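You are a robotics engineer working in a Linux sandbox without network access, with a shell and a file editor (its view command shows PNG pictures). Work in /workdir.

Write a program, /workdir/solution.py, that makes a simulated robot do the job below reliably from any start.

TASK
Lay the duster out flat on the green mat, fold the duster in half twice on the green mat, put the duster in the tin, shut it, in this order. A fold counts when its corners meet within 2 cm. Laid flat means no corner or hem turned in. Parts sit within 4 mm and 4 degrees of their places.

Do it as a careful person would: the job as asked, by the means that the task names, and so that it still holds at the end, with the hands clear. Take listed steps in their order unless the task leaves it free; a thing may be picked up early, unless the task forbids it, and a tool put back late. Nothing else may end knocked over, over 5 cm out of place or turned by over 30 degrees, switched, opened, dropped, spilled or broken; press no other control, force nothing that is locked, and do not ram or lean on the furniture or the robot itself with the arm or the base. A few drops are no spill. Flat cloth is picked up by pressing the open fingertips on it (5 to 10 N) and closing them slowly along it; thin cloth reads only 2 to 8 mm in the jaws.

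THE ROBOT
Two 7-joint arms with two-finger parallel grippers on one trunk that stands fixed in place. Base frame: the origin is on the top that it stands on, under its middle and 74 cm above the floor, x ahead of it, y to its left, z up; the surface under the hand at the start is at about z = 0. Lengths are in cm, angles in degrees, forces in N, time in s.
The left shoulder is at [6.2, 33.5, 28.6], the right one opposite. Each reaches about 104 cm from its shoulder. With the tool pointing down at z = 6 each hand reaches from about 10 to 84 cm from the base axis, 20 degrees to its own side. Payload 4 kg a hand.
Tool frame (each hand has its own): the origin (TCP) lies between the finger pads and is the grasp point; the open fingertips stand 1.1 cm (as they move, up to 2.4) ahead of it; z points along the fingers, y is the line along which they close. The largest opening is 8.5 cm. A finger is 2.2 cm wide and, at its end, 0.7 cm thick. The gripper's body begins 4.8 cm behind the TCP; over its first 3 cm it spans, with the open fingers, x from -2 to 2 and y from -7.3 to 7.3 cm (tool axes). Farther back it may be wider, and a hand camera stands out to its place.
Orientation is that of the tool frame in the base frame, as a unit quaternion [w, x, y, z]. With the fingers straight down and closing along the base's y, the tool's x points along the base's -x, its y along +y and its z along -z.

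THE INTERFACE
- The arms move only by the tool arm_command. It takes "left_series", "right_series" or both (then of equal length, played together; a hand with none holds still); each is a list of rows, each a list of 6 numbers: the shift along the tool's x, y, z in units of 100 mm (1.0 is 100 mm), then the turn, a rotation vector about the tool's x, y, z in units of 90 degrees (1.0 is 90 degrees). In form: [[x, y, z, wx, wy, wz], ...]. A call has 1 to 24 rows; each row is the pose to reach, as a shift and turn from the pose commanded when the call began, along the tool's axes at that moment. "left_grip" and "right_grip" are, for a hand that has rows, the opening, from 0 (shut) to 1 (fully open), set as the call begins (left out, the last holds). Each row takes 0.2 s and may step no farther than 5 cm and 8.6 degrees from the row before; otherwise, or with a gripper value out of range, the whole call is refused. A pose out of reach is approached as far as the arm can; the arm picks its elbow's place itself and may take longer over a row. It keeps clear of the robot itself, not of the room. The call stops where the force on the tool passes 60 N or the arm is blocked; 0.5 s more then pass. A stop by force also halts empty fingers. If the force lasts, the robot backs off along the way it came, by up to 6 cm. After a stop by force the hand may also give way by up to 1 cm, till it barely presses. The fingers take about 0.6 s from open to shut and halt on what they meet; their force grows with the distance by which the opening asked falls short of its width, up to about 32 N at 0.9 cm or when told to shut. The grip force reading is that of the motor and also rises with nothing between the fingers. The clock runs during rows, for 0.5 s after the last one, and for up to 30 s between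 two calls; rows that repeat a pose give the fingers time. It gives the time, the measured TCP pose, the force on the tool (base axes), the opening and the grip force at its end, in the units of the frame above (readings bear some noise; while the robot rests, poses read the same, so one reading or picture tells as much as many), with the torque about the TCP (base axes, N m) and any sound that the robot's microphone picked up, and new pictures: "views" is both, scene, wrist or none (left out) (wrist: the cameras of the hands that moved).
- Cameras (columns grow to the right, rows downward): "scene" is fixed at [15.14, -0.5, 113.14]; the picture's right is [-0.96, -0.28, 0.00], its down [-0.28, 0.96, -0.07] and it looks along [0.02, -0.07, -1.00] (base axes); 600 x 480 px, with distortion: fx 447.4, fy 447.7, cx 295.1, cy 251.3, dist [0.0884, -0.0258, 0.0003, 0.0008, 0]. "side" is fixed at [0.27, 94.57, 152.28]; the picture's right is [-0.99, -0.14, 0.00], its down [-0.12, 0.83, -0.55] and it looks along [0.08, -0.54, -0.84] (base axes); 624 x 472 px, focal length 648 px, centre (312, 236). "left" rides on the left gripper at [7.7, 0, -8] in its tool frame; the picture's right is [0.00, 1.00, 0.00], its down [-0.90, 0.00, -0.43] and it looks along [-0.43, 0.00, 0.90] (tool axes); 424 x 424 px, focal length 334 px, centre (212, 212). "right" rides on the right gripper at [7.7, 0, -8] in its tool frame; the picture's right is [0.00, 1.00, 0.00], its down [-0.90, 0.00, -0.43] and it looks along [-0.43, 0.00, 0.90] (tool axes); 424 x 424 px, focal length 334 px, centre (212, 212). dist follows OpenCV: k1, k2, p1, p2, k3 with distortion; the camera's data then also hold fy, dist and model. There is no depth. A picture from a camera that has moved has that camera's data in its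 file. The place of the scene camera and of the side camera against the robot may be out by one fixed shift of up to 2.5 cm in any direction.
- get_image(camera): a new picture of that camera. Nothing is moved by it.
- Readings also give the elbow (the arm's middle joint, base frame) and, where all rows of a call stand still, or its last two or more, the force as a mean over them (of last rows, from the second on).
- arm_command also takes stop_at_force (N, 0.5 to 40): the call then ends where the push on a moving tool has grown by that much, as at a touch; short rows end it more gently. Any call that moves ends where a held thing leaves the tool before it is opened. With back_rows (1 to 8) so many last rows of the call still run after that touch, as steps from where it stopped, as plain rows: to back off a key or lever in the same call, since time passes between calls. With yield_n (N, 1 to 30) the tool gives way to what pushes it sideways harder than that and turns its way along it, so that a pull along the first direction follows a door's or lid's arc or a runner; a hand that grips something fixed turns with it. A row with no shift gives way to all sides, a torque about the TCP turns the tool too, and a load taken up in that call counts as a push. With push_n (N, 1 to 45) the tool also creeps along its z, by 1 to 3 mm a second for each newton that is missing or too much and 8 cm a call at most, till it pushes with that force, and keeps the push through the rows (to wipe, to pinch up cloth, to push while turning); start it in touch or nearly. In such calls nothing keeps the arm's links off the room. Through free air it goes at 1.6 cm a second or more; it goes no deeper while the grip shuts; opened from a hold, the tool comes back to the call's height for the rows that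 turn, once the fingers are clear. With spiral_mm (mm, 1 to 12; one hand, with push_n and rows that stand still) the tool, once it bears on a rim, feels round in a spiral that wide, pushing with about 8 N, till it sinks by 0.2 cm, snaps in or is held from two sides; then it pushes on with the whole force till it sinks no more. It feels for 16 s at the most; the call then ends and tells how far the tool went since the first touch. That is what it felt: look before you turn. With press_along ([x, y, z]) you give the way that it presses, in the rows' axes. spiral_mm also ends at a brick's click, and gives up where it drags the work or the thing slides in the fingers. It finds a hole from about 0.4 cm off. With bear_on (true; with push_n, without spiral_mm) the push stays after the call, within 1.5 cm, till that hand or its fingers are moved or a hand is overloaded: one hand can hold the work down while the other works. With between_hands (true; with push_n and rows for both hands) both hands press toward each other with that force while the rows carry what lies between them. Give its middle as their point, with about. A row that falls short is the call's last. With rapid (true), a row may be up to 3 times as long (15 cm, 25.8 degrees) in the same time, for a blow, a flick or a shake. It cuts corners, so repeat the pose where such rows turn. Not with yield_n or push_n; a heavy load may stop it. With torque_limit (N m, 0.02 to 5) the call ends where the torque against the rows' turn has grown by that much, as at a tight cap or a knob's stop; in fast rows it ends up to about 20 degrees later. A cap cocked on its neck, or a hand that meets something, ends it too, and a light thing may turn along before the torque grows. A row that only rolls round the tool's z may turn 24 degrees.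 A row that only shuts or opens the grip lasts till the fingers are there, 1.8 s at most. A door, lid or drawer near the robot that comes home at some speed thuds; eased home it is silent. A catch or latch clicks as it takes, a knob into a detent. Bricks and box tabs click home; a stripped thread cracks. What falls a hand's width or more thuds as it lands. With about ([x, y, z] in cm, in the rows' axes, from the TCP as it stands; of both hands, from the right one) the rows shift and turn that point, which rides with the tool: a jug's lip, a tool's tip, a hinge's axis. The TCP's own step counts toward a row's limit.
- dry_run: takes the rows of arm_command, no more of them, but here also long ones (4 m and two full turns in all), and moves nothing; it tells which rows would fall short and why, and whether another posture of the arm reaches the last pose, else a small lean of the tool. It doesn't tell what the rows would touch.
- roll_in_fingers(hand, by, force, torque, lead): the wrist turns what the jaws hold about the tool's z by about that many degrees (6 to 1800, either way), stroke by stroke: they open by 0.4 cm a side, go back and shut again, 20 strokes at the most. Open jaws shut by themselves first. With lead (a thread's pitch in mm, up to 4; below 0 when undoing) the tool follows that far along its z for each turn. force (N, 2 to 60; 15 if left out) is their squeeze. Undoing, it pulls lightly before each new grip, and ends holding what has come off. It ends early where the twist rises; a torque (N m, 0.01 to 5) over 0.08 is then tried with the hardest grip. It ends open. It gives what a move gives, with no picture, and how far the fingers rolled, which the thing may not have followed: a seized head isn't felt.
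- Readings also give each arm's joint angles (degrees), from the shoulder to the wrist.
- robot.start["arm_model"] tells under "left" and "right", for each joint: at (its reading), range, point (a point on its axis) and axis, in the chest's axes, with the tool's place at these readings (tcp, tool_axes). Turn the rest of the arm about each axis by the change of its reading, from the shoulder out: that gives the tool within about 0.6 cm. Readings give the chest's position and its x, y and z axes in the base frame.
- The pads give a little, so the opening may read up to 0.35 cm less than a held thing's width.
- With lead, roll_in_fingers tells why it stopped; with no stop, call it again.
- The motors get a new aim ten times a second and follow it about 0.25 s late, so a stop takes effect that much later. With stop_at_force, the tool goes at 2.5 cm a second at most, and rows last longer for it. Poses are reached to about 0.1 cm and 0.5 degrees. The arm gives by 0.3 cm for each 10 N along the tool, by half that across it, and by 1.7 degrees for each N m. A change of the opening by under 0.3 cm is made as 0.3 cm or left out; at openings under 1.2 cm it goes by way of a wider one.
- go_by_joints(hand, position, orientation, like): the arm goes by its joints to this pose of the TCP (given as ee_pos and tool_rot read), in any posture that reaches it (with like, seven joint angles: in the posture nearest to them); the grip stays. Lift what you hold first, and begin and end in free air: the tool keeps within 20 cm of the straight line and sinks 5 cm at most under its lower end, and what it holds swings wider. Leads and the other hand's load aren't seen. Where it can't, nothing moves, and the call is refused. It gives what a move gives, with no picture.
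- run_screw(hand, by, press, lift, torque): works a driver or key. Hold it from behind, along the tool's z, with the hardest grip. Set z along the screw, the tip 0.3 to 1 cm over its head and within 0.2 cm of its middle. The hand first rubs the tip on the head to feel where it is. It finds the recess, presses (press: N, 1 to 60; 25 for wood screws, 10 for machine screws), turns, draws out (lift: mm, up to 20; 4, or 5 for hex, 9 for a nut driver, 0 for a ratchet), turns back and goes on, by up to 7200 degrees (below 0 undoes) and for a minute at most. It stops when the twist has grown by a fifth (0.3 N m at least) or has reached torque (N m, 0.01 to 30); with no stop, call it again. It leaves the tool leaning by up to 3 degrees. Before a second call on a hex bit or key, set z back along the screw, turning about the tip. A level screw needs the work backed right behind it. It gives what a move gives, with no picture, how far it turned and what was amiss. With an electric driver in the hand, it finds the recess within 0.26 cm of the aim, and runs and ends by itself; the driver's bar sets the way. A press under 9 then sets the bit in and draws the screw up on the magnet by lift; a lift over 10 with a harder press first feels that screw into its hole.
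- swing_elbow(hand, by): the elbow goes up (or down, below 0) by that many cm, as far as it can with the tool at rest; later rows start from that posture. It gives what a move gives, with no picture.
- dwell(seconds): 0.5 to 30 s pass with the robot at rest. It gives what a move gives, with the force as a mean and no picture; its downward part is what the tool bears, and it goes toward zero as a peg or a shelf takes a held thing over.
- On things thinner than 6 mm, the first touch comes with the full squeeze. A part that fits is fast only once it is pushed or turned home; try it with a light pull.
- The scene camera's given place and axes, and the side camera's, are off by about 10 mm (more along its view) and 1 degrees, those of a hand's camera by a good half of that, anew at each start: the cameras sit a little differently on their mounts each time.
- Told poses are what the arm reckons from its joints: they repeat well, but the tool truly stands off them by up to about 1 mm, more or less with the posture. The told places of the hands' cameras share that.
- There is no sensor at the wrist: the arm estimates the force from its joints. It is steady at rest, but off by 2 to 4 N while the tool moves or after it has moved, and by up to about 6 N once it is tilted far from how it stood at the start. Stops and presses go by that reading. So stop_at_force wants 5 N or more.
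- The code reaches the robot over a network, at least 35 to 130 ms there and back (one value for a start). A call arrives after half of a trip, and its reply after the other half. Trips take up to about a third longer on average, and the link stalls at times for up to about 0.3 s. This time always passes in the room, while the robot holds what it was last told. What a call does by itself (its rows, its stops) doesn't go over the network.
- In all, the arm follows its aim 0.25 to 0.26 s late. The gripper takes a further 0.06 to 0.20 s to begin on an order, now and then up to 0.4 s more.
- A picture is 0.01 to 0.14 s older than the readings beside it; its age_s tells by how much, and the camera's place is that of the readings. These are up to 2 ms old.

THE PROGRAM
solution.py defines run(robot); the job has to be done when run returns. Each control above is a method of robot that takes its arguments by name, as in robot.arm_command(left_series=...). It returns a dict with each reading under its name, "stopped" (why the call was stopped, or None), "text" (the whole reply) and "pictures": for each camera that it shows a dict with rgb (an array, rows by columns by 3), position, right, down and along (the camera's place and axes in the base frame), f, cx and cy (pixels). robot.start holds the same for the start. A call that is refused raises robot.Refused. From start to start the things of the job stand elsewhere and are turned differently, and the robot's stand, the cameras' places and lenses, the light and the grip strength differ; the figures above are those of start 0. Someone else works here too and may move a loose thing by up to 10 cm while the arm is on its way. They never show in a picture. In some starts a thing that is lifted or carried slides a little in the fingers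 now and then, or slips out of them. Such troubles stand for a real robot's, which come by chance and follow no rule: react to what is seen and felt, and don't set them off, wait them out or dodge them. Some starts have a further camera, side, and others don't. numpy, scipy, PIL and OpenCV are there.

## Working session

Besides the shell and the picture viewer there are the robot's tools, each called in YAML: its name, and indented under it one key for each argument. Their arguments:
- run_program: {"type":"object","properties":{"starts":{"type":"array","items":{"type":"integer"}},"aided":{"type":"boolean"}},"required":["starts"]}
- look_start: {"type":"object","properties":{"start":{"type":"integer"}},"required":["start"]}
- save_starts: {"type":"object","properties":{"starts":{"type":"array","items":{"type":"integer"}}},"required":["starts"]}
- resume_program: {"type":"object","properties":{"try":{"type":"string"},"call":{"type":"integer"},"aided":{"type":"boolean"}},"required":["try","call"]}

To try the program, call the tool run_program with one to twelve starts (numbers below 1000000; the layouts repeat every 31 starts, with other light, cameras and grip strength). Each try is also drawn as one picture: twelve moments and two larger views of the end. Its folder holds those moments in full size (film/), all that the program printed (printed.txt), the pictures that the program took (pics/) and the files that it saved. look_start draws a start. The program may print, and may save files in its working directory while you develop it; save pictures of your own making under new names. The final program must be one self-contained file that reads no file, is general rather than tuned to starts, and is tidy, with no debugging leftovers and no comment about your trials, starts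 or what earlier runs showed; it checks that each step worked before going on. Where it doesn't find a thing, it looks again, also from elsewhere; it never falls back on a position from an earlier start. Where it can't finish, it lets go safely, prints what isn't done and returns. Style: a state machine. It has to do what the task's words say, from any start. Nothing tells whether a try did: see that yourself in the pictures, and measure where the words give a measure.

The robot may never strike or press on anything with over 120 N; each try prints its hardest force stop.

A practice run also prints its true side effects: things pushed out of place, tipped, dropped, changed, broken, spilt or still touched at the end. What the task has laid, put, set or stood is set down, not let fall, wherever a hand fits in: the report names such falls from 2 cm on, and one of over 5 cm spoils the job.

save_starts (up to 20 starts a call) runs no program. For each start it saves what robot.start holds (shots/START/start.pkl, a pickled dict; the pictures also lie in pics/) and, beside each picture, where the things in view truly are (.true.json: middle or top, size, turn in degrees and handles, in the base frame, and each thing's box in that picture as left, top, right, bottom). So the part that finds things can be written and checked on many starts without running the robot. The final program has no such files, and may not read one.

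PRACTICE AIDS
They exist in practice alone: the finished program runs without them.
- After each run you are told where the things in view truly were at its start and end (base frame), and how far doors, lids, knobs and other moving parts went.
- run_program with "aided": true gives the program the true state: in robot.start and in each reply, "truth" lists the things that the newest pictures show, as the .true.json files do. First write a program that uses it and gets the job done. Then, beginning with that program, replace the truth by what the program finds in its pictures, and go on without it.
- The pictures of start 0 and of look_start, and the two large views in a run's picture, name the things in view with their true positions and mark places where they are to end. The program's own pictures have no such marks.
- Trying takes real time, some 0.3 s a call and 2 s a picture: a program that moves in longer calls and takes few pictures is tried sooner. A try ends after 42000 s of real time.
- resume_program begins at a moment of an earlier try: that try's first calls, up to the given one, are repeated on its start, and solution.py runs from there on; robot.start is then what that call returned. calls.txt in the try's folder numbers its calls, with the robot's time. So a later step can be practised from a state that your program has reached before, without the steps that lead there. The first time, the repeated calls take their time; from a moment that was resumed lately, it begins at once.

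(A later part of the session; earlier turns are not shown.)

```bash
cd /workdir && cat dev/fake.py dev/x3.py dev/fold2.py dev/fold.py; grep -E '^(==|>>|STATE|PRINT)' runs/fake_start0/log.txt | head -40 | cut -c1-200
```

```text
# kinematic stand-in for the robot with a crude renderer, to check plans offline:  fake.py LAYOUT
import numpy as np,pickle,copy,sys,cv2,json,time
from scipy.spatial.transform import Rotation as Rot
class Fake:
    class Refused(Exception): pass
    def __init__(s,n,S,flat=None):
        s.S=S; start=pickle.load(open(f'/workdir/shots/{n}/start.pkl','rb')); T={t['name']:t for t in json.load(open(f'/workdir/shots/{n}/pics/000_scene.true.json'))['things']}
        s.pics=start['pictures']; s.r={k:v for k,v in start.items() if k not in('pictures','arm_model')}; s.r.update(stopped=None,text=''); s.t=0
        s.tin=S.Rect(T['tin']['centre'],T['tin']['yaw'],18.6,5); s.lid=S.Rect(T['tin lid']['centre'],T['tin lid']['yaw'],18.8,1.5)
        c=np.array(T['duster']['own_corners'])[:,:2]; d=c[3]-c[2]; d/=np.linalg.norm(d); n_=np.array([d[1],-d[0]]); m=(c[2]+c[3])/2
        s.poly=np.array([c[2],c[2]+6*(d+n_),m+7*n_,c[3]+6*(n_-d),c[3],c[3]-6*(n_+d),m-8*n_,c[2]+6*(d-n_)]); s.own=[6,7,0,4]
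        if flat: s.poly=S.Rect(flat[:2],flat[2],flat[3:5]).corners(); s.own=[0,1,2,3]
        s.rng=np.random.default_rng(n); s.held={}; s.start=s.reply(['scene','left','right'])
    def picture(s,c):
        S=s.S; p=dict(s.pics[c])
        if c in S.HANDS:
            P,R=s.tcp(c); p.update(position=(P+R@[7.7,0,-8]).tolist(),right=R[:,1].tolist(),down=(R@[-.9026,0,-.4305]).tolist(),along=(R@[-.4305,0,.9026]).tolist())
        p.pop('dist',None); H,W=p['rgb'].shape[:2]; v,u=np.indices((H,W)); A=np.array([p['right'],p['down'],p['along']])
        ray=np.dstack([(u-p['cx'])/p['f'],(v-p['cy'])/p.get('fy',p['f']),np.ones((H,W))])@A; o=np.array(p['position'])
        g=lambda z:o[:2]+ray[...,:2]*((z-o[2])/np.minimum(ray[...,2:],-1e-3))
        im=np.full((H,W,3),150,np.uint8); im[S.Rect((15,17),0,(36.6,37.6)).outside(g(.2))<0]=(40,100,65)
        for z in(0,2.5,5): im[s.tin.outside(g(z))<0]=(30,50,105)
        G=np.zeros((1400,1400),np.uint8); cv2.fillPoly(G,[np.int32((s.poly+60)*10)],1); q=np.clip((g(.3)+60)*10+.5,0,1399).astype(int); im[(G[q[...,1],q[...,0]]>0)&((s.tin.outside(g(5))<-.5)|(s.tin.outside(s.poly.mean(0))>0))]=(170,130,20)
        for z in(s.lid.top-1.5,s.lid.top): im[s.lid.outside(g(z))<0]=(30,50,105)
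        im[np.linalg.norm(g(s.lid.top+1.2)-s.lid.centre,axis=-1)<1.4]=160
        p['rgb']=im; return p
    def tcp(s,h): w,x,y,z=s.r[h+'_tool_rot']; return np.array(s.r[h+'_ee_pos']),Rot.from_quat([x,y,z,w]).as_matrix()
    def where(s,h): a=s.S.Arms.__new__(s.S.Arms); a.reading=s.r; return a.where(h)
    def reply(s,cams):
        s.r['time']=round(s.t,1)
        return dict(copy.deepcopy(s.r),pictures={c:s.picture(c) for c in cams},truth=[dict(name='duster',centre=s.poly.mean(0).tolist(),own_corners=np.c_[s.poly[s.own],[.3]*4].round(1).tolist(),top_z=1,lies_open=.5),dict(name='tin',top=0)]+[dict(name=k,centre=b.centre.round(2).tolist(),yaw=b.yaw,tilt=0) for k,b in(('tin',s.tin),('tin lid',s.lid))] if cams else [])
    def _set(s,h,p,R):
        S=s.S; x,y,z,w=Rot.from_matrix(R).as_quat(); s.r[h+'_ee_pos']=p.round(2).tolist(); s.r[h+'_tool_rot']=[w,x,y,z]
        q,e,_=S.posture(h,s.where(h)); s.r[h+'_joint angles']=(q[0]*S.MIRROR[h]).tolist(); s.r[h+'_elbow']=e[0].tolist()
    def arm_command(s,**k):
        S=s.S; s.top=0; s.r['stopped']=None; hs=[h for h in S.HANDS if h+'_series' in k]; old={h:s.where(h) for h in hs}
        for h in hs:
            rows=np.array(k[h+'_series']); p,R=s.tcp(h); z=np.vstack([np.zeros(6),rows]); m=3 if k.get('rapid') else 1
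            Q=Rot.from_rotvec(z[:,3:]*90,degrees=True); w=old[h]
            if len(rows)>24 or np.linalg.norm(np.diff(z[:,:3],axis=0),axis=1).max()>.5*m or np.degrees((Q[:-1].inv()*Q[1:]).magnitude()).max()>8.6*m: raise s.Refused('step')
            if h+'_grip' in k:
                s.r[h+'_grip_width']=k[h+'_grip']*8.5
                if k[h+'_grip']>.05: s.held.pop(h,None)
                elif h not in s.held:
                    if w[2]<1.2 and cv2.pointPolygonTest(np.float32(s.poly),tuple(map(float,w[:2])),True)>-.5: s.held[h]='poly'
                    elif np.linalg.norm(w[:2]-s.lid.centre)<1.5: s.held[h]='lid'
                    elif abs(s.tin.outside(w[:2]))<1.5: s.held[h]='tin'
                if h in s.held: s.r[h+'_grip_width']=dict(poly=.22,tin=.4,lid=2.5)[s.held[h]]
            for r in rows: s._set(h,p+R@r[:3]*10,R@Rot.from_rotvec(r[3:]*90,degrees=True).as_matrix()); s.top=max(s.top,s.where(h)[2])
            floor={'tin':2.2,'lid':1.7+4.3*(S.dist(s.where(h)[:2],s.tin.centre)<3)}.get(s.held.get(h),.3)
            if 'stop_at_force' in k and s.where(h)[2]<floor: p,R=s.tcp(h); s._set(h,p+[0,0,floor-s.where(h)[2]],R); s.r['stopped']='force'
            if 'push_n' in k and h+'_grip' not in k and h not in s.held and S.dist(old[h][:2],s.where(h)[:2])>.5:
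                w=s.where(h); t=np.radians(w[3]-old[h][3]); s.poly=(s.poly-old[h][:2])@np.array([[np.cos(t),np.sin(t)],[-np.sin(t),np.cos(t)]])+w[:2]
        cloth=[h for h in s.held if s.held[h]=='poly']
        if len(cloth)==2 and len(hs)==2:
            a,b=s.where('left'),s.where('right'); m=(a+b)[:2]/2; d=(a-b)[:2]/S.dist(a[:2],b[:2]); n=np.array([d[1],-d[0]]); mv=m-(old['left']+old['right'])[:2]/2
            if abs(mv@n)>2: s.dirn=n*np.sign(mv@n)
            if max(a[2],b[2])>1.9 and abs(mv@n)>0: s.high=max(s.top,getattr(s,'high',0))
            wide=S.dist(a[:2],b[:2])>17; rnd=lambda k:s.rng.normal(size=2)*k
            if min(a[2],b[2])<3.8 and getattr(s,'high',0)>8:
                if s.high>28: r=S.Rect(m-9.4*s.dirn+rnd(1),S.heading(d)+rnd(3)[0],27.7)
                elif wide: r=S.Rect(m-5.2*s.dirn+rnd(.5),S.heading(d)+rnd(1.5)[0],(28,14.2))
                elif s.high>18: r=S.Rect(s.tin.centre,s.tin.yaw,14.2)
                else: r=S.Rect(m-5.2*s.dirn+rnd(.5),S.heading(d)+rnd(2)[0],14.2)
                s.poly=r.corners(); s.own=[0,1,2,3]; s.high=0
        else:
            for h in hs:
                if h in s.held:
                    w=s.where(h); t=np.radians(w[3]-old[h][3]); R=np.array([[np.cos(t),np.sin(t)],[-np.sin(t),np.cos(t)]])
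                    if s.held[h]=='poly':
                        area=cv2.contourArea(np.float32(s.poly))
                        if len(s.poly)==4 and area<250:
                            if s.tin.outside(w[:2])<0 and w[2]<4: s.poly=S.Rect(s.tin.centre,s.tin.yaw,14.2).corners()
                        elif len(s.poly)==4 and area<450:
                            if old[h][2]>8 and w[2]<4: s.poly=S.Rect(w[:2]+[0,2.2],0,14.2).corners()
                        elif len(cloth)==1 and S.dist(w[:2],old[h][:2])>12:
                            u=S.unit(-95+s.rng.normal()*8); v=np.array([-u[1],u[0]]); c=w[:2]
                            u=S.unit(-108+s.rng.normal()*5); v=np.array([-u[1],u[0]]); s.poly=np.array([c-2*u,c+8*u-4*v,c+22*u-9*v,c+36*u,c+20*u+16*v,c+14*u+10*v,c+9*u+5*v]); s.own=[0,2,3,4]
                    else:
                        b=getattr(s,s.held[h]); b.centre=(b.centre-old[h][:2])@R+w[:2]; b.yaw+=np.degrees(t)
                        if s.held[h]=='lid': b.top+=w[2]-old[h][2]
        s.t+=len(rows)*.2+.6; v=k.get('views','none')
        return s.reply((hs if v in('wrist','both') else [])+(['scene'] if v in('scene','both') else []))
    def go_by_joints(s,hand,position,orientation,like):
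        w,x,y,z=orientation; s.r[hand+'_joint angles']=like; s._set(hand,np.array(position),Rot.from_quat([x,y,z,w]).as_matrix()); return s.reply([])
    def dwell(s,seconds): s.t+=seconds; return s.reply([])
    def get_image(s,camera): r=s.reply([camera]); return dict(time=None,pictures=r['pictures'],text='',truth=r['truth'])
if __name__=='__main__':
    import os; sys.path.insert(0,'/workdir'); import solution as S
    n=int(sys.argv[1]); d=f'/workdir/runs/fake_start{n}'; os.system(f'rm -rf {d}; mkdir -p {d}'); os.chdir(d)
    f=Fake(n%31,S,[float(v) for v in sys.argv[2:]]); t=time.process_time(); S.run(f); print('sim',round(f.t),'cpu',round(time.process_time()-t))

import os, sys, traceback, builtins
ROBOT=None; VIEWS=not os.environ.get('V')
def startno(): return int(os.getcwd().split('start')[-1])
def note(*a): ROBOT.note(*a)
def print(*a): builtins.print(*a); note('PRINT',*a)
def fmt(v):
    if isinstance(v,Rect): return f'R({v.centre.round(2).tolist()} {v.yaw:.1f} {v.size.round(1).tolist()} t{v.top:.1f})'
    if isinstance(v,Tip): return f'Tip({v.place.round(1).tolist()} {v.inward:.0f} q{v.quality:.2f})'
    if isinstance(v,Outline): return f'Outline(a{v.area/784:.3f} open{v.open.mean() if len(v.open) else 0:.2f} {fmt(v.tips)})'
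    if isinstance(v,Pair): return f'Pair(c{v.cost:.1f} along{v.along:.0f} {fmt(v.tips)} {fmt(v.poses)})'
    if isinstance(v,np.ndarray): return str(v.round(1).tolist())
    if isinstance(v,(list,tuple)): return '['+' '.join(fmt(x) for x in v)+']'
    if isinstance(v,dict): return '{'+' '.join(f'{k}:{fmt(x)}' for k,x in v.items())+'}'
    if isinstance(v,(float,np.floating)): return f'{v:.2f}'
    if isinstance(v,(str,int,bool,np.bool_,type(None))): return str(v)
    return '.'
def watch(owner,name,before=False):
    f=globals()[name] if owner is None else getattr(owner,name)
    def g(*a,**k):
        if before: note('>>',name,fmt([x for x in a if not isinstance(x,Outline)]))
        r=f(*a,**k)
        if not before: note('==',name,fmt([x for x in a if not isinstance(x,Outline)]),'->',fmt(r))
        return r
    if owner is None: globals()[name]=g
    else: setattr(owner,name,staticmethod(g) if isinstance(owner.__dict__[name],staticmethod) else g)
_play=Arms.play
def play(self,rows,*a,**k):
    m=self.margin(rows)
    if len(m)>6 or m.min()<1: self.robot.note('  margin',m.min().round(1),'at',m.argmin(),'of',len(m),{h:np.round(r[-1]).tolist() for h,r in rows.items()})
    if m.min()<0.5 and os.environ.get('V'):
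        for i in range(len(m)):
            if m[i]<0.5: builtins.print(self.robot.n+1,i,m[i].round(1),[(h[0],rows[h][i].round().astype(int).tolist(),float(clearance(h,rows[h][i],self.boxes).round(1)[0]),int(joint_margin(h,rows[h][i])[0])) for h in rows])
    if (len(rows)==2 or LIMIT.get('look') and self.holds(next(iter(rows)))) and not a and 'views' not in k and 'push_n' not in k and VIEWS: k['views']='both'
    return _play(self,rows,*a,**k)
Arms.play=play
def dump(job,state):
    sc=job.scene
    _pk.dump(dict(state=state,gains=job.eyes.gains,fixes=job.eyes.fixes,shut=job.arms.shut,duster=sc.duster,
        rects={k:getattr(sc,k) and vars(getattr(sc,k)) for k in('mat','tin','lid')},
        home=job.tin_home and vars(job.tin_home),job={k:v for k,v in vars(job).items() if isinstance(v,(int,bool))}),open(f'state{job.robot.n:03d}.pk','wb'))
def load(job,path):
    d=_pk.load(open(path,'rb')); sc=job.scene
    job.eyes.gains,job.eyes.fixes,job.arms.shut,sc.duster=d['gains'],d['fixes'],d['shut'],d['duster']
    for k,v in d['rects'].items(): setattr(sc,k,v and Rect(**v))
    vars(job).update(d['job']); job.tin_home=d['home'] and Rect(**d['home']); sc.mind(sc.tin,sc.lid); dump(job,d['state']); return d['state']
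class Enough(BaseException): pass
LIMIT=dict(t=900,real=4500)
def staged(name):
    f=getattr(Job,name)
    def g(self):
        if self.arms.reading['time']-self.robot.start['time']>LIMIT['t'] or _tm.time()-self.robot.t0>LIMIT['real']: raise Enough
        note('STATE',name,'after call',self.robot.n,'t',self.arms.reading['time']); dump(self,name)
        if os.environ.get('V'): builtins.print('STATE',name,self.robot.n,self.arms.reading['time'])
        return f(self)
    setattr(Job,name,g)
for _n in LEFT_TO_DO: staged(_n)
for _o,_n in ((Outline,'misfit'),(Outline,'flaws'),(Outline,'differs'),(Scene,'follow'),(Scene,'find_duster'),(Spreader,'plan_lay'),(Hands,'hover'),(Arms,'pinch'),
              (None,'free_place'),(None,'lies_in_tin'),(None,'put_lid_on'),(None,'seat_lid'),(None,'resting_place')): watch(_o,_n)
for _o,_n in ((Spreader,'drag'),(Spreader,'lay'),(Spreader,'tug'),(Spreader,'smooth'),(Spreader,'place'),(Spreader,'trail'),(Pair,'take'),(Pair,'stretch'),(Pair,'release'),(Hands,'take'),(None,'move_tin'),(Job,'let_go')): watch(_o,_n,True)
def begin(robot):
    global ROBOT
    ROBOT=Spy(robot); return Job(ROBOT)
def guarded(f,*a):
    try: f(*a)
    except Enough: print('ENOUGH')
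    except Exception: print(traceback.format_exc())
def run(robot): guarded(begin(robot).run)

STARTS=[int(s) for s in '0 1 2 3 4 5 6 8 14 15 19 23'.split()]
def idx(): return STARTS.index(startno()) if startno() in STARTS else startno()%12
LIMIT.update(t=1000,real=4800)
def side_pic(job):
    if VIEWS and 'side' in job.robot.start['pictures']: job.robot.get_image(camera='side')
_release=Pair.release
def release(self,ahead=0.0):
    if not ahead or idx()%3==0: return _release(self,ahead)
    a=self.arms; a.hold(HANDS,3,grip=dict.fromkeys(HANDS,2.3)); f=unit(self.along+90)
    if idx()%3==1:
        note('>> W2')
        a.glide({h:[a.where(h)*(1-UP)+pose(d*f,0.7,0) for d in(1.5,5.0)] for h in HANDS},fixed_end=False,step=1.2)
        a.play({h:np.tile(a.where(h),(6,1)) for h in HANDS},push_n=8.0)
        a.hold(HANDS,1)
    else:
        note('>> W3')
        a.glide({h:[a.where(h)*(1-UP)+pose(d*f,z,0) for d,z in((1.0,1.3),(4.0,0.9),(7.5,0.55))] for h in HANDS},fixed_end=False,step=1.2)
    self.hands.lift(*HANDS)
Pair.release=release
if os.path.basename(os.getcwd()).count('start') and idx()%4==3: AT_CORNER=AT_CORNER._replace(still=True)
_flaws=Outline.flaws
def flip(job,outline,strip,lean):
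    hands,arms=job.hands,job.arms; way=nearest(strip.yaw,0,180)-90
    tip=Tip(outline.rim_toward(strip.centre,way+180),way,0); far=outline.rim_toward(strip.centre,way)
    hand,p,c=hands.nearer_hand(tip,AT_EDGE,[(far-4.5*unit(way),0)],'left'); job.scene.park(OTHER[hand])
    hands.take(hand,p,tip,AT_EDGE,outline); p=arms.where(hand); end=far-4.8*unit(way)
    route=[pose(p[:2]+s*(end-p[:2]),z,p[3],l*lean,way) for s,z,l in((.08,3.5,-.2),(.3,8,-.1),(.52,10.3,.1),(.78,8.3,.5),(.94,4.8,.9),(1,2.3,1))]
    hands.carry({hand:route[:3]},step=1.5); side_pic(job); hands.carry({hand:route[3:]},step=1.5); side_pic(job)
    arms.hold([hand],3,grip={hand:2.6},views='both' if VIEWS else 'none')
    arms.glide({hand:[pose(end+d*unit(way),z,p[3],l*lean,way) for d,z,l in((1.5,1.6,.6),(3,1.2,.2),(6,1.1,0))]},fixed_end=False,step=1.2)
    hands.lift(hand); job.scene.duster=strip.centre+7*unit(way); job.crease=way+180
def fold_twice(self):
    note('STATE fold_twice after call',self.robot.n); dump(self,'fold_twice'); LIMIT['look']=1
    o=self.scene.find_duster(); strip=self.folded_shape(o,SIDE); self.crease=0
    if strip is None: return self.start_over()
    tips=[Tip(c,0,0) for c in strip.corners()]; v=[0,1,2,0,3,4,0,2,1,3,0,4][idx()]; note('>> V%d'%v)
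    if v==0: fold(self.hands,o,tips,AT_EDGE)
    if v==1: fold(self.hands,o,tips,AT_EDGE,AT_EDGE)
    if v==2: fold(self.hands,o,tips,AT_EDGE._replace(still=False))
    if v==3: flip(self,o,strip,0)
    if v==4: flip(self,o,strip,35)
    return 'check_folds'
Job.fold_twice=fold_twice
def check_folds(self):
    note('STATE check_folds after call',self.robot.n); dump(self,'check_folds')
    o=self.scene.find_duster(); self.folded_shape(o,FOLDED)
    return 'put_back' if o.area<330 else self.start_over()
Job.check_folds=check_folds
def stow(self):
    note('STATE stow after call',self.robot.n); dump(self,'stow')
    global AT_EDGE
    if idx()%2: AT_EDGE=AT_EDGE._replace(still=False,depth=1.6,opening=5.0)
    o=self.scene.find_duster(); stow_packet(self.hands,o,o.fit((FOLDED,FOLDED)).facing(self.crease)); return 'check_tin'
Job.stow=stow
_spread=Job.spread
def spread(self):
    if self.lays>=2: self.lays=6
    return _spread(self)
Job.spread=spread


# ---------------------------------------------------------------- folding

# Distance before the end, height and lean of the hands while they lay the hanging halves down.
DRAPE_PATH = ((19, 15, 15), (18, 12.3, 15), (14, 11, 15), (7, 5.5, 20), (0, 1.0, 25))
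FOLD_AHEAD = 1.8
MAT_BORDER = 2.2


def fold(hands, outline, tips, near_pinch, far_pinch=AT_HEM):
    """Lifts the duster along its middle line, turns it by a quarter and lays the hanging halves down together."""
    mat = hands.scene.mat
    corners = np.array([tip.place for tip in tips])
    near, *_, far = sorted((corners + np.roll(corners, 1, 0)) / 2, key=lambda middle: middle @ unit(mat.yaw))
    along = heading(far - near)
    near, far = (outline.rim_toward((near + far) / 2, along + turn) for turn in (180, 0))
    end = np.array([mat.size[0] / 2 - MAT_BORDER - FOLD_AHEAD, MAT_BORDER + (SIDE - mat.size[1]) / 2])
    later = {hand: [(mat.at(*end + [0, side * dist(near, far) / 2]), mat.yaw + 90 - along)] for hand, side in zip(HANDS, (1, -1))}
    pair = Pair(hands, {"right": Tip(near, along, 0), "left": Tip(far, along + 180, 0)},
                {"right": near_pinch, "left": far_pinch}, later)
    pair.take(outline)
    pair.go([(pair.middle, 15, pair.along, 0), (mat.at(*end - [9, 0]), 15, mat.yaw + 50, -5)])
    pair.go([(mat.at(*end - [before, 0]), z, mat.yaw + 90, -lean) for before, z, lean in DRAPE_PATH], step=2.0)
    pair.release()
    hands.scene.duster = mat.at(*end - [5, 0])
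STATE find_things after call 0 t 0
STATE make_room after call 22 t 30.6
== follow [R([44.9, -7.2] 54.0 [18.6, 18.6] t5.0) [.]] -> 1.00
== free_place [R([44.9, -7.2] 54.0 [18.6, 18.6] t5.0) R([44.9, -7.2] 54.0 [18.6, 18.6] t0.0) R([33.51, -42.2] 7.0 [18.8, 18.8] t1.5) [R([20.01, 15.0] 0.0 [46.6, 49.6] t0.0) R([15.01, -13.0] 0.0 [28.0,
>> move_tin [. . R([50.9, -17.2] 54.0 [18.6, 18.6] t5.0)]
STATE make_room after call 31 t 44.4
== follow [R([50.9, -17.2] 54.0 [18.6, 18.6] t5.0) [.]] -> 1.00
== free_place [R([50.9, -17.2] 54.0 [18.6, 18.6] t5.0) R([44.9, -7.2] 54.0 [18.6, 18.6] t0.0) R([33.51, -42.2] 7.0 [18.8, 18.8] t1.5) [R([20.01, 15.0] 0.0 [46.6, 49.6] t0.0) R([15.01, -13.0] 0.0 [28.0
STATE spread after call 33 t 47.0
== find_duster [.] -> Outline(a0.266 open1.00 [Tip([14.7, -23.6] 96 q0.99) Tip([12.3, -1.9] -83 q0.98) Tip([5.5, -13.6] 5 q0.03)])
== flaws [[Tip([12.7, -2.1] 277 q0.00) Tip([5.5, -13.6] 367 q0.04) Tip([15.1, -23.0] 457 q0.00) Tip([20.5, -11.9] 547 q0.00)]] -> [23.97 1.71]
>> drag [. 0]
>> take [. left [12.7, -4.9, 0.5, -83.5, 0.9, -7.9] Tip([12.3, -1.9] -83 q0.98) [3.00 3.60 7.50 0 False False]]
== hover [. left [12.7, -4.9, 0.5, -83.5, 0.9, -7.9] 3.60] -> Outline(a0.145 open0.73 [Tip([12.4, -1.9] -84 q1.00)])
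== pinch [. left [12.7, -4.8, 0.5, -83.5, 0.9, -7.9] 3.60 7.50 None] -> True
>> trail [. left -83.45 False]
STATE spread after call 54 t 76.6
== find_duster [.] -> Outline(a0.577 open1.00 [Tip([20.6, -4.5] 66 q0.85) Tip([40.7, 6.0] 161 q0.99) Tip([32.1, 31.7] -109 q0.03) Tip([16.3, 11.8] -12 q0.08)])
== flaws [[Tip([17.9, 13.8] 342 q0.00) Tip([20.6, -4.5] 432 q0.86) Tip([40.6, 6.4] 522 q0.00) Tip([32.1, 31.7] 612 q0.04)]] -> [15.20 1.83]
== plan_lay [. False 0] -> Pair(c0.6 along28 {left:Tip([40.7, 6.0] 161 q0.99) right:Tip([20.6, -4.5] 66 q0.85)} {left:[39.1, 6.6, 0.3, 26.3, -1.8, -0.9] right:[21.3, -2.9, 0.3, 30.9, 1.7, 1.0]})
>> lay [. Pair(c0.6 along28 {left:Tip([40.7, 6.0] 161 q0.99) right:Tip([20.6, -4.5] 66 q0.85)} {left:[39.1, 6.6, 0.3, 26.3, -1.8, -0.9] right:[21.3, -2.9, 0.3, 30.9, 1.7, 1.0]})]
>> take [Pair(c0.6 along28 {left:Tip([40.7, 6.0] 161 q0.99) right:Tip([20.6, -4.5] 66 q0.85)} {left:[39.1, 6.6, 0.3, 26.3, -1.8, -0.9] right:[21.3, -2.9, 0.3, 30.9, 1.7, 1.0]})]
>> take [. right [21.3, -2.9, 0.3, 30.9, 1.7, 1.0] Tip([20.6, -4.5] 66 q0.85) [1.70 4.00 7.00 -45.00 True False]]
== hover [. right [21.3, -2.9, 0.3, 30.9, 1.7, 1.0] 4.00] -> Outline(a0.060 open0.65 [Tip([20.6, -4.4] 66 q0.88)])
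== pinch [. right [21.3, -2.9, 0.3, 30.9, 1.7, 1.0] 4.00 7.00 None] -> True
>> take [. left [39.1, 6.6, 0.3, 26.3, -1.8, -0.9] Tip([40.7, 6.0] 161 q0.99) [1.70 4.00 7.00 45.00 True False]]
== hover [. left [39.1, 6.6, 0.3, 26.3, -1.8, -0.9] 4.00] -> Outline(a0.138 open0.94 [Tip([40.7, 6.1] 162 q0.99)])
== pinch [. left [39.1, 6.6, 0.3, 26.3, -1.8, -0.9] 4.00 7.00 None] -> True
>> stretch [Pair(c0.6 along14 {left:Tip([40.7, 6.0] 161 q0.99) right:Tip([20.6, -4.5] 66 q0.85)} {left:[39.1, 6.6, 0.3, 26.3, -1.8, -0.9] right:[21.3, -2.9, 0.3, 30.9, 1.7, 1.0]}) 27]
>> release [Pair(c0.6 along14 {left:Tip([40.7, 6.0] 161 q0.99) right:Tip([20.6, -4.5] 66 q0.85)} {left:[39.1, 6.6, 0.3, 26.3, -1.8, -0.9] right:[21.3, -2.9, 0.3, 30.9, 1.7, 1.0]}) 5.50]
STATE spread after call 91 t 136.4
== find_duster [.] -> Outline(a0.990 open1.00 [Tip([13.4, -3.6] 61 q0.99) Tip([39.9, 4.9] 153 q0.98) Tip([31.3, 31.3] -117 q0.98) Tip([5.0, 22.7] -27 q0.98)])
== flaws [[Tip([5.0, 22.7] 333 q0.99) Tip([13.4, -3.6] 423 q1.00) Tip([39.9, 4.9] 513 q0.99) Tip([31.3, 31.3] 603 q0.99)]] -> [-0.10 0.10]
>> place [. R([22.43, 13.82] 108.0 [27.8, 27.8] t0.0) [Tip([5.0, 22.7] 333 q0.99) Tip([13.4, -3.6] 423 q1.00) Tip([39.9, 4.9] 513 q0.99) Tip([31.3, 31.3] 603 q0.99)]]
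== resting_place [R([22.43, 13.82] 108.0 [27.8, 27.8] t0.0) R([15.01, 17.0] 0.0 [36.6, 37.6] t0.2)] -> R([15.52, 15.98] 109.1 [27.8, 27.8] t0.0)
>> tug [. Tip([5.0, 22.7] 333 q0.99) [-7.1, 1.9] 1.12]
== hover [. right [7.8, 21.2, 0.3, -27.0, 1.8, -0.9] 2.00] -> Outline(a0.157 open0.83 [Tip([5.0, 22.7] -27 q0.99)])
== differs [] -> False
STATE spread after call 105 t 153.0
== find_duster [.] -> Outline(a0.911 open0.87 [Tip([25.8, -2.7] 135 q0.99) Tip([26.2, 25.0] -135 q0.99) Tip([-1.5, 25.5] -45 q0.99)])
```

```bash
cd /workdir && cat dev/hands.py dev/arms.py
```

```text
# ---------------------------------------------------------------- taking hold of cloth

# How far in from the edge the fingers stand, their opening and push, by how much the ridge that they gather is
# turned from the inward direction, and whether one finger stands beside the cloth. Two fingers on the cloth gather
# its top layer alone; a finger beside it gathers all layers.
Pinch = namedtuple("Pinch", "depth opening push askew beside still", defaults=[0, False, False])
ON_TOP = Pinch(3.0, 3.6, 7.5)
AT_HEM = Pinch(2.0, 3.6, 7.5)
AT_CORNER = Pinch(1.7, 4.0, 7.0, 45, True)
AT_EDGE = Pinch(1.4, 4.4, 7.0, 90, True, True)
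PRESSING = Pinch(3.2, 2.0, 5.0)
STROKE_HEIGHT = 0.7
LEANS = np.array([pose((0, 0), 0, 0, lean, toward) for lean in (12, 26) for toward in range(0, 360, 45)] + [0 * UP])


class Hands:
    """The ways in which a hand takes, carries and lets go of cloth."""

    def __init__(self, arms, eyes, scene):
        self.arms, self.eyes, self.scene = arms, eyes, scene

    def options(self, hand, tip, pinch, later=()):
        """Poses with both fingertips level for a pinch at a tip, the best first, and their costs.

        later holds the (place, turn) pairs that the hand is to go on to.
        """
        spot, axis = tip.place + pinch.depth * unit(tip.inward), tip.inward + pinch.askew
        twists = (0, -10, 10) if pinch.beside else (0, -12, 12, -24, 24)
        side, twist, lean = np.array(list(product((0, 180), twists, range(-22, 33, 6)))).T
        heights = 0.3 + self.scene.support(spot) + 1.1 * np.sin(np.radians(abs(lean)))
        poses = unwound(hand, [pose(spot, z, axis + s + t, l, axis + t) for z, s, t, l in zip(heights, side, twist, lean)])
        room = np.minimum(room_for(hand, poses, self.arms.boxes), room_for(hand, poses + 9 * UP, self.arms.boxes) + 1)
        cost = (twist / 24)**2 + (lean / 14)**2 + (pinch.beside and abs(pinch.askew) < 90) * (np.minimum(lean, 0) / 6)**2
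        cost = cost + 2 * np.maximum(1.5 - room, 0)**2
        for (xy, turn), yaw in product(later, np.unique(poses[:, 3])):
            ends = pose(xy, 2.5, yaw + turn) + LEANS
            cramped = max(2 - room_for(hand, ends, self.arms.boxes).max(), 0)
            cost[poses[:, 3] == yaw] += (roll_excess(hand, xy, yaw + turn) / 8)**2 + cramped**2 / 2
        return poses[cost.argsort()], np.sort(cost)

    def nearer_hand(self, tip, pinch, later, rather):
        """The hand that can best work alone at a tip, its pose there and the cost of that."""
        best = {hand: [column[0] for column in self.options(hand, tip, pinch, later)] for hand in HANDS}
        hand = min(HANDS, key=lambda h: best[h][1] + 2 * (h != rather))
        return hand, *best[hand]

    def hover(self, hand, p, opening):
        """Takes the hand over pose p, with its camera nearly above the fingertips' place, and looks."""
        over = np.array([p + pose(-back * unit(p[3]), 11, 0) for back in (5, 2.5, 0)])
        room = room_for(hand, over, self.arms.boxes, self.arms.balls(OTHER[hand]))
        self.arms.travel(hand, over[np.minimum(room, 1.5).argmax()], grip={hand: opening})
        return Outline([self.eyes.snap(hand, close=True)], p[:2], 9)

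    def take(self, hand, p, tip, pinch, outline):
        """Looks again at a tip of the outline and pinches the cloth there."""
        for attempt in range(3):
            close = self.hover(hand, p, pinch.opening)
            again = close.tip_near(tip.place, 2.5) if tip.quality > 0 else None
            if again is not None:
                p = p + pose(again.place - tip.place, 0, 0)
                tip = again
            elif attempt == 0 and not self.arms.holds(OTHER[hand]) and close.differs(outline):
                raise Trouble("the duster is not where it was")
            deeper = p + pose(0.3 * attempt * unit(tip.inward), 0, 0)
            if self.arms.pinch(hand, deeper, pinch.opening, pinch.push + attempt, tip.inward if pinch.still else None):
                return
            self.arms.move({hand: p + 6 * UP}, grip={hand: pinch.opening})
        raise Trouble("the duster does not come into the fingers")

    def carry(self, routes, step=2.5, **options):
        """Moves hands that hold the duster, and makes sure that they still do."""
        arrived = self.arms.glide(routes, fixed_end=False, step=step, **options)
        if not all(self.arms.holds(hand) for hand in routes):
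            raise Trouble("the duster slipped out of the fingers")
        if not arrived:
            raise Trouble("the hands were stopped on their way")

    def let_go(self, hand):
        """Sets held cloth down, spreads it with the opening fingers and lifts the hand."""
        p, push = self.arms.where(hand), 4 + np.clip(self.arms.force(hand)[2], -1, 4)
        self.arms.touch(hand, p - UP * (p[2] + 0.4))
        self.arms.press(hand, [self.arms.where(hand)] * 4, push, grip={hand: 4.0})
        self.lift(hand)

    def lift(self, *hands):
        self.arms.glide({hand: self.arms.where(hand) + 10 * UP for hand in hands}, fixed_end=False)


class Pair:
    """Both hands holding the duster, on a line that runs from the right hand to the left."""

    def __init__(self, hands, tips, pinches, later):
        """Plans the grips; later holds, by hand, the (place, turn) pairs that it is to go on to."""
        self.hands, self.arms, self.tips, self.pinches = hands, hands.arms, tips, pinches
        self.along = nearest(heading(tips["left"].place - tips["right"].place), 45)
        (lefts, left_cost), (rights, right_cost) = (hands.options(h, tips[h], pinches[h], later[h]) for h in HANDS)
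        i, k, apart = np.indices((10, 10, 3)).reshape(3, -1) * [[1], [1], [12]]
        leaning = rights[k] + np.outer(apart, pose((0, 0), 0, 0, 1, self.along + 180))
        gaps = [ball_gap(arm_balls("left", lefts[i] + z * UP), arm_balls("right", leaning)) for z in (0, 9)]
        cramped = np.maximum(1.5 - np.min(gaps + [room_for("right", leaning, self.arms.boxes) + 1], axis=0), 0)
        cost = left_cost[i] + right_cost[k] + 2 * cramped**2 + (apart / 16)**2
        best = cost.argmin()
        self.cost, self.apart, self.poses = cost[best], apart[best], {"left": lefts[i[best]], "right": rights[k[best]]}

    def take(self, outline):
        arms = self.arms
        self.hands.scene.park("left")
        self.hands.take("right", self.poses["right"], self.tips["right"], self.pinches["right"], outline)
        back = 1.7 * unit(self.tips["right"].inward) * (self.pinches["right"].askew == 90 and not self.pinches["right"].still)
        self.hands.carry({"right": arms.where("right") + pose(back, 0.4, 0, self.apart, self.along + 180)})
        self.hands.take("left", self.poses["left"], self.tips["left"], self.pinches["left"], outline)
        left, right = (arms.where(hand) for hand in HANDS)
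        self.middle, self.span = (left + right)[:2] / 2, dist(left[:2], right[:2])
        self.along = nearest(heading((left - right)[:2]), self.along)
        self.yaws = {"left": left[3] - self.along, "right": right[3] - self.along}
        self.apart = np.clip(1.5 * (20 - self.span), 0, 16)

    def routes(self, stops):
        """Poses for stops of (middle, height, heading of the line, lean to its left)."""
        return {hand: [pose(middle + side * self.span / 2 * unit(along), z, along + self.yaws[hand], lean, along + 90)
                       + pose((0, 0), 0, 0, side * self.apart, along) for middle, z, along, lean in stops]
                for hand, side in (("left", 1), ("right", -1))}

    def go(self, stops, **options):
        self.hands.carry(self.routes(stops), **options)
        self.middle, _, self.along, _ = stops[-1]

    def stretch(self, most):
        """Draws the hands apart till the cloth between them is taut."""
        goal = self.arms.where("left") + pose((most - self.span) * unit(self.along), 0, 0)
        self.arms.move({"left": goal}, step=0.35, stop_at_force=5)
        self.span = dist(*(self.arms.where(hand)[:2] for hand in HANDS))
        self.apart = np.clip(1.5 * (20 - self.span), 0, 16)

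    def release(self, ahead=0.0):
        """Opens the fingers a little, strokes the freed edge down to the line's left and lifts the hands."""
        self.arms.hold(HANDS, 3, grip=dict.fromkeys(HANDS, 2.3))
        if ahead:
            self.arms.glide({hand: [self.arms.where(hand) * (1 - UP) + pose(d * unit(self.along + 90), STROKE_HEIGHT, 0)
                                    for d in (1.5, ahead)] for hand in HANDS}, fixed_end=False, step=1.2)
        self.hands.lift(*HANDS)


# ---------------------------------------------------------------- arms

MIRROR = {"left": np.ones(7), "right": np.array([-1, 1, -1, 1, -1, 1, -1])}
JOINT_LIMITS = np.array([175, 126, 175, 145, 175, 117, 175])
ELBOW_ROOM = 14.0
SWING_HEIGHT = 16.0


class Trouble(Exception):
    """A step did not go as planned."""


class Arms:
    """Moves both hands through poses given in the base frame."""

    def __init__(self, robot):
        self.robot, self.reading = robot, robot.start
        self.boxes, self.shut = [], dict.fromkeys(HANDS, False)

    def tcp(self, hand):
        w, x, y, z = self.reading[hand + "_tool_rot"]
        return np.array(self.reading[hand + "_ee_pos"], float), Rot.from_quat([x, y, z, w]).as_matrix()

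    def width(self, hand):
        return self.reading[hand + "_grip_width"]

    def holds(self, hand):
        """Whether the fingers are shut on something."""
        return self.shut[hand] and self.width(hand) > 0.015

    def force(self, hand):
        return np.array(self.reading[hand + "_wrist_force"], float)

    def where(self, hand):
        """The hand's pose, with its yaw counted the way the last joint has turned."""
        place, rot = self.tcp(hand)
        p = pose(place + TCP_TO_TIP * rot[:, 2], place[2] + TCP_TO_TIP * rot[2, 2], 0,
                 np.degrees(np.arccos(np.clip(-rot[2, 2], -1, 1))), heading(-rot[:, 2]))
        p[3] = heading((lean_matrix(p[None])[0].T @ rot)[:, 0])
        q = posture(hand, p)[0][0]
        turned = self.reading[hand + "_joint angles"][6] * MIRROR[hand][6]
        p[3] += 360 * np.round((q[6] - turned) / 360)
        return p

    def balls(self, hand):
        return arm_balls(hand, self.where(hand), self.reading[hand + "_elbow"])

    def trace(self, routes, step=3.5, turn=7.5):
        """Evenly spaced poses from where the hands are through their waypoints."""
        ways = {h: [self.where(h)] + list(np.atleast_2d(r)) for h, r in routes.items()}
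        legs = max(map(len, ways.values()))
        ways = np.array([w + w[-1:] * (legs - len(w)) for w in ways.values()])
        rows = []
        for a, b in zip(ways.swapaxes(0, 1)[:-1], ways.swapaxes(0, 1)[1:]):
            spin = np.linalg.norm((b - a)[:, 3:], axis=1).max()
            shift = np.linalg.norm((b - a)[:, :3], axis=1).max() + TCP_TO_TIP * np.radians(spin) / 2
            n = int(np.ceil(max(shift / step, spin / turn, 1)))
            rows += [a + (b - a) * k / n for k in range(1, n + 1)]
        return dict(zip(routes, np.array(rows).swapaxes(0, 1)))

    def series(self, hand, poses):
        place, rot = self.tcp(hand)
        places, rots = frames(poses)
        turns = Rot.from_matrix(rot.T @ rots).as_rotvec(degrees=True)
        return np.c_[(places - place) @ rot / 10, turns / 90].tolist()

    def play(self, rows, grip=None, views="none", **options):
        """Runs rows of poses, in as many calls as they need; False if a call was stopped."""
        count = len(next(iter(rows.values())))
        self.shut.update({h: opening == 0 for h, opening in (grip or {}).items()})
        for part in np.array_split(np.arange(count), -(-count // 24)):
            call = {h + "_series": self.series(h, r[part]) for h, r in rows.items()}
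            call.update({h + "_grip": opening / FULL_OPENING for h, opening in (grip or {}).items()})
            self.reading = self.robot.arm_command(views=views if part[-1] == count - 1 else "none", **call, **options)
            stopped = self.reading["stopped"] or ""
            self.shut.update({h: False for h in rows if "thing left the tool" in stopped and h + " hand" in stopped})
            if stopped or "out of reach" in self.reading["text"]:
                return False
        return True

    def move(self, routes, step=3.5, turn=7.5, **options):
        return self.play(self.trace(routes, step, turn), **options)

    def hold(self, hands, rows, **options):
        return self.play({h: np.tile(self.where(h), (rows, 1)) for h in hands}, **options)

    def margin(self, rows):
        """Smallest gap (cm) along rows of poses; near joint limits count as small gaps."""
        balls = {h: arm_balls(h, rows[h]) if h in rows else self.balls(h) for h in HANDS}
        gaps = [ball_gap(balls["left"], balls["right"])]
        for hand, poses in rows.items():
            gaps += [clearance(hand, poses, self.boxes), 1 + joint_margin(hand, poses) / 3]
        return np.min(gaps, axis=0)

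    def steer(self, routes, fixed_end=True, step=2.5):
        """Poses along the routes, with the hands leaned and turned where they lack room."""
        plain = {h: np.vstack([self.where(h), r]) for h, r in self.trace(routes, step, 7.5).items()}
        rows = dict(plain)
        for mind_other in (False, True):
            for hand in rows:
                other = arm_balls(OTHER[hand], rows[OTHER[hand]]) if OTHER[hand] in rows else self.balls(OTHER[hand])
                if OTHER[hand] in rows and not mind_other:
                    other = None
                if room_for(hand, rows[hand], self.boxes, other)[2:].min(initial=np.inf) < SAFE_GAP - 0.7:
                    rows[hand] = swerve(hand, plain[hand], self.boxes, other, fixed_end)
        return {h: r[1:] for h, r in rows.items()}

    def set_posture(self, hand, p):
        """Takes the arm to pose p with its elbow straight up."""
        place, rot = frames(p)
        angles = posture(hand, p)[0][0] * MIRROR[hand]
        x, y, z, w = Rot.from_matrix(rot[0]).as_quat()
        self.reading = self.robot.go_by_joints(hand=hand, position=place[0].tolist(),
                                               orientation=[float(w), float(x), float(y), float(z)],
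                                               like=angles.tolist())

    def touch(self, hand, p, force=5):
        """Lowers a hand toward pose p till it meets something; False if it meets nothing."""
        return not self.move({hand: p}, step=0.5, stop_at_force=force)

    def press(self, hand, poses, push, **options):
        """Runs rows of poses with the hand pushing straight down."""
        return self.play({hand: np.array(poses)}, push_n=float(np.clip(push, 2, 40)),
                         press_along=(-self.tcp(hand)[1][2]).tolist(), **options)

    def bear_on(self, hand, p, opening, push):
        """Sets the fingertips on what lies at pose p; gives the force reading that stands for no push."""
        self.move({hand: [p + 4 * UP, p + UP]}, step=2.5, grip={hand: opening})
        zero = np.clip(self.force(hand)[2], -1, 4)
        self.touch(hand, p - 1.6 * UP)
        self.press(hand, [self.where(hand)] * 2, zero + push)
        return zero

    def pinch(self, hand, p, opening, push, inward=None):
        """Presses the open fingertips down at pose p and closes them along what they stand on.

        The finger that stands farther along inward, if that is given, stays where it is.
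        """
        zero = self.bear_on(hand, p, opening, push)
        across = unit(p[3] + 90) * (0 if inward is None else np.sign(unit(p[3] + 90) @ unit(inward)))
        for width in np.linspace(opening, 1.4, 5 if across.any() else 2)[1:]:
            row = self.where(hand) + pose(across * (self.width(hand) - width) / 2, 0, 0)
            self.press(hand, [row] * 3, zero + push, grip={hand: width})
        self.press(hand, [self.where(hand) + pose(0.15 * unit(p[3]), 0, 0)] * 3, zero + 3, grip={hand: 0})
        self.hold([hand], 2)
        if self.holds(hand) and self.reading[hand + "_finger_force"] < 12:
            for width in (self.width(hand) + 1.0, 0):
                self.hold([hand], 3, grip={hand: width})
        self.move({hand: self.where(hand) + 0.6 * UP})
        return self.holds(hand)

    def glide(self, routes, fixed_end=True, step=3.5, **options):
        """Moves along routes with the hands leaned as they need; a way without room is refused."""
        rows = self.trace(self.steer(routes, fixed_end, step), 4.4, 7.9)
        if self.margin(rows)[2:].min(initial=np.inf) < -1.0:
            raise Trouble("there is no room for the arms")
        return self.play(rows, **options)

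    def strain(self, hand, poses):
        """Whether the elbow would come near a wall along poses, and whether it would stray from being straight up."""
        angles, elbows = foresee(hand, self.reading[hand + "_joint angles"] * MIRROR[hand], poses)
        _, lift, roll, *_ = angles[-1]
        return (min(box.gap(elbows).min() for box in self.boxes) < ELBOW_ROOM,
                abs(roll) > np.clip(25 + 1.5 * lift, 25, 70) or (abs(angles) > JOINT_LIMITS - 2).any())

    def swing(self, hand, goal, **options):
        """Takes an empty hand to a pose by the arm's joints, which sets the elbow straight again."""
        start = self.where(hand)
        if start[2] < SWING_HEIGHT - 1:
            self.glide({hand: start + UP * (SWING_HEIGHT - start[2])}, fixed_end=False)
        try:
            self.set_posture(hand, goal + UP * max(SWING_HEIGHT - goal[2], 0))
        except self.robot.Refused:
            return False
        return self.glide({hand: goal}, **options)

    def way(self, hand, goal, height=11.0):
        """Rows from a hand to a pose, over what stands on the table and round the robot."""
        start = self.where(hand)
        near = dist(start[:2], goal[:2]) < 7
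        rise, drop = (p + UP * max(0 if near else height - p[2], 0) for p in (start, goal))
        middle, best = (rise + drop) / 2, None
        for x, y, z in ((0, 0, 0), (10, 0, 6), (20, 0, 8), (10, -12, 6), (10, 12, 6), (0, 0, 16)):
            route = [rise, middle + [x, y, z, 0, 0, 0], drop, goal]
            route = [b for a, b in zip([start] + route, route) if dist(a, b) > 0.01] or [goal]
            rows = self.trace(self.steer({hand: route}, step=4.0), 4.4, 7.9)
            gaps = self.margin(rows)
            merit = gaps[1:].min(initial=SAFE_GAP) - min(gaps[0], gaps[-1], SAFE_GAP)
            if best is None or merit > best[0]:
                best = merit, rows if gaps[1:].min(initial=SAFE_GAP) > -1.0 else None
            if merit > -1.2:
                break
        return best[1]

    def travel(self, hand, goal, **options):
        """Takes an empty hand to a pose."""
        rows = self.way(hand, goal)
        if rows and not any(self.strain(hand, rows[hand])) and self.play(rows, **options):
            return
        if not self.swing(hand, goal, **options):
            rows = self.way(hand, goal)
            if not rows or self.strain(hand, rows[hand])[0] or not self.play(rows, **options):
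                raise Trouble(f"the {hand} hand does not get through")
```

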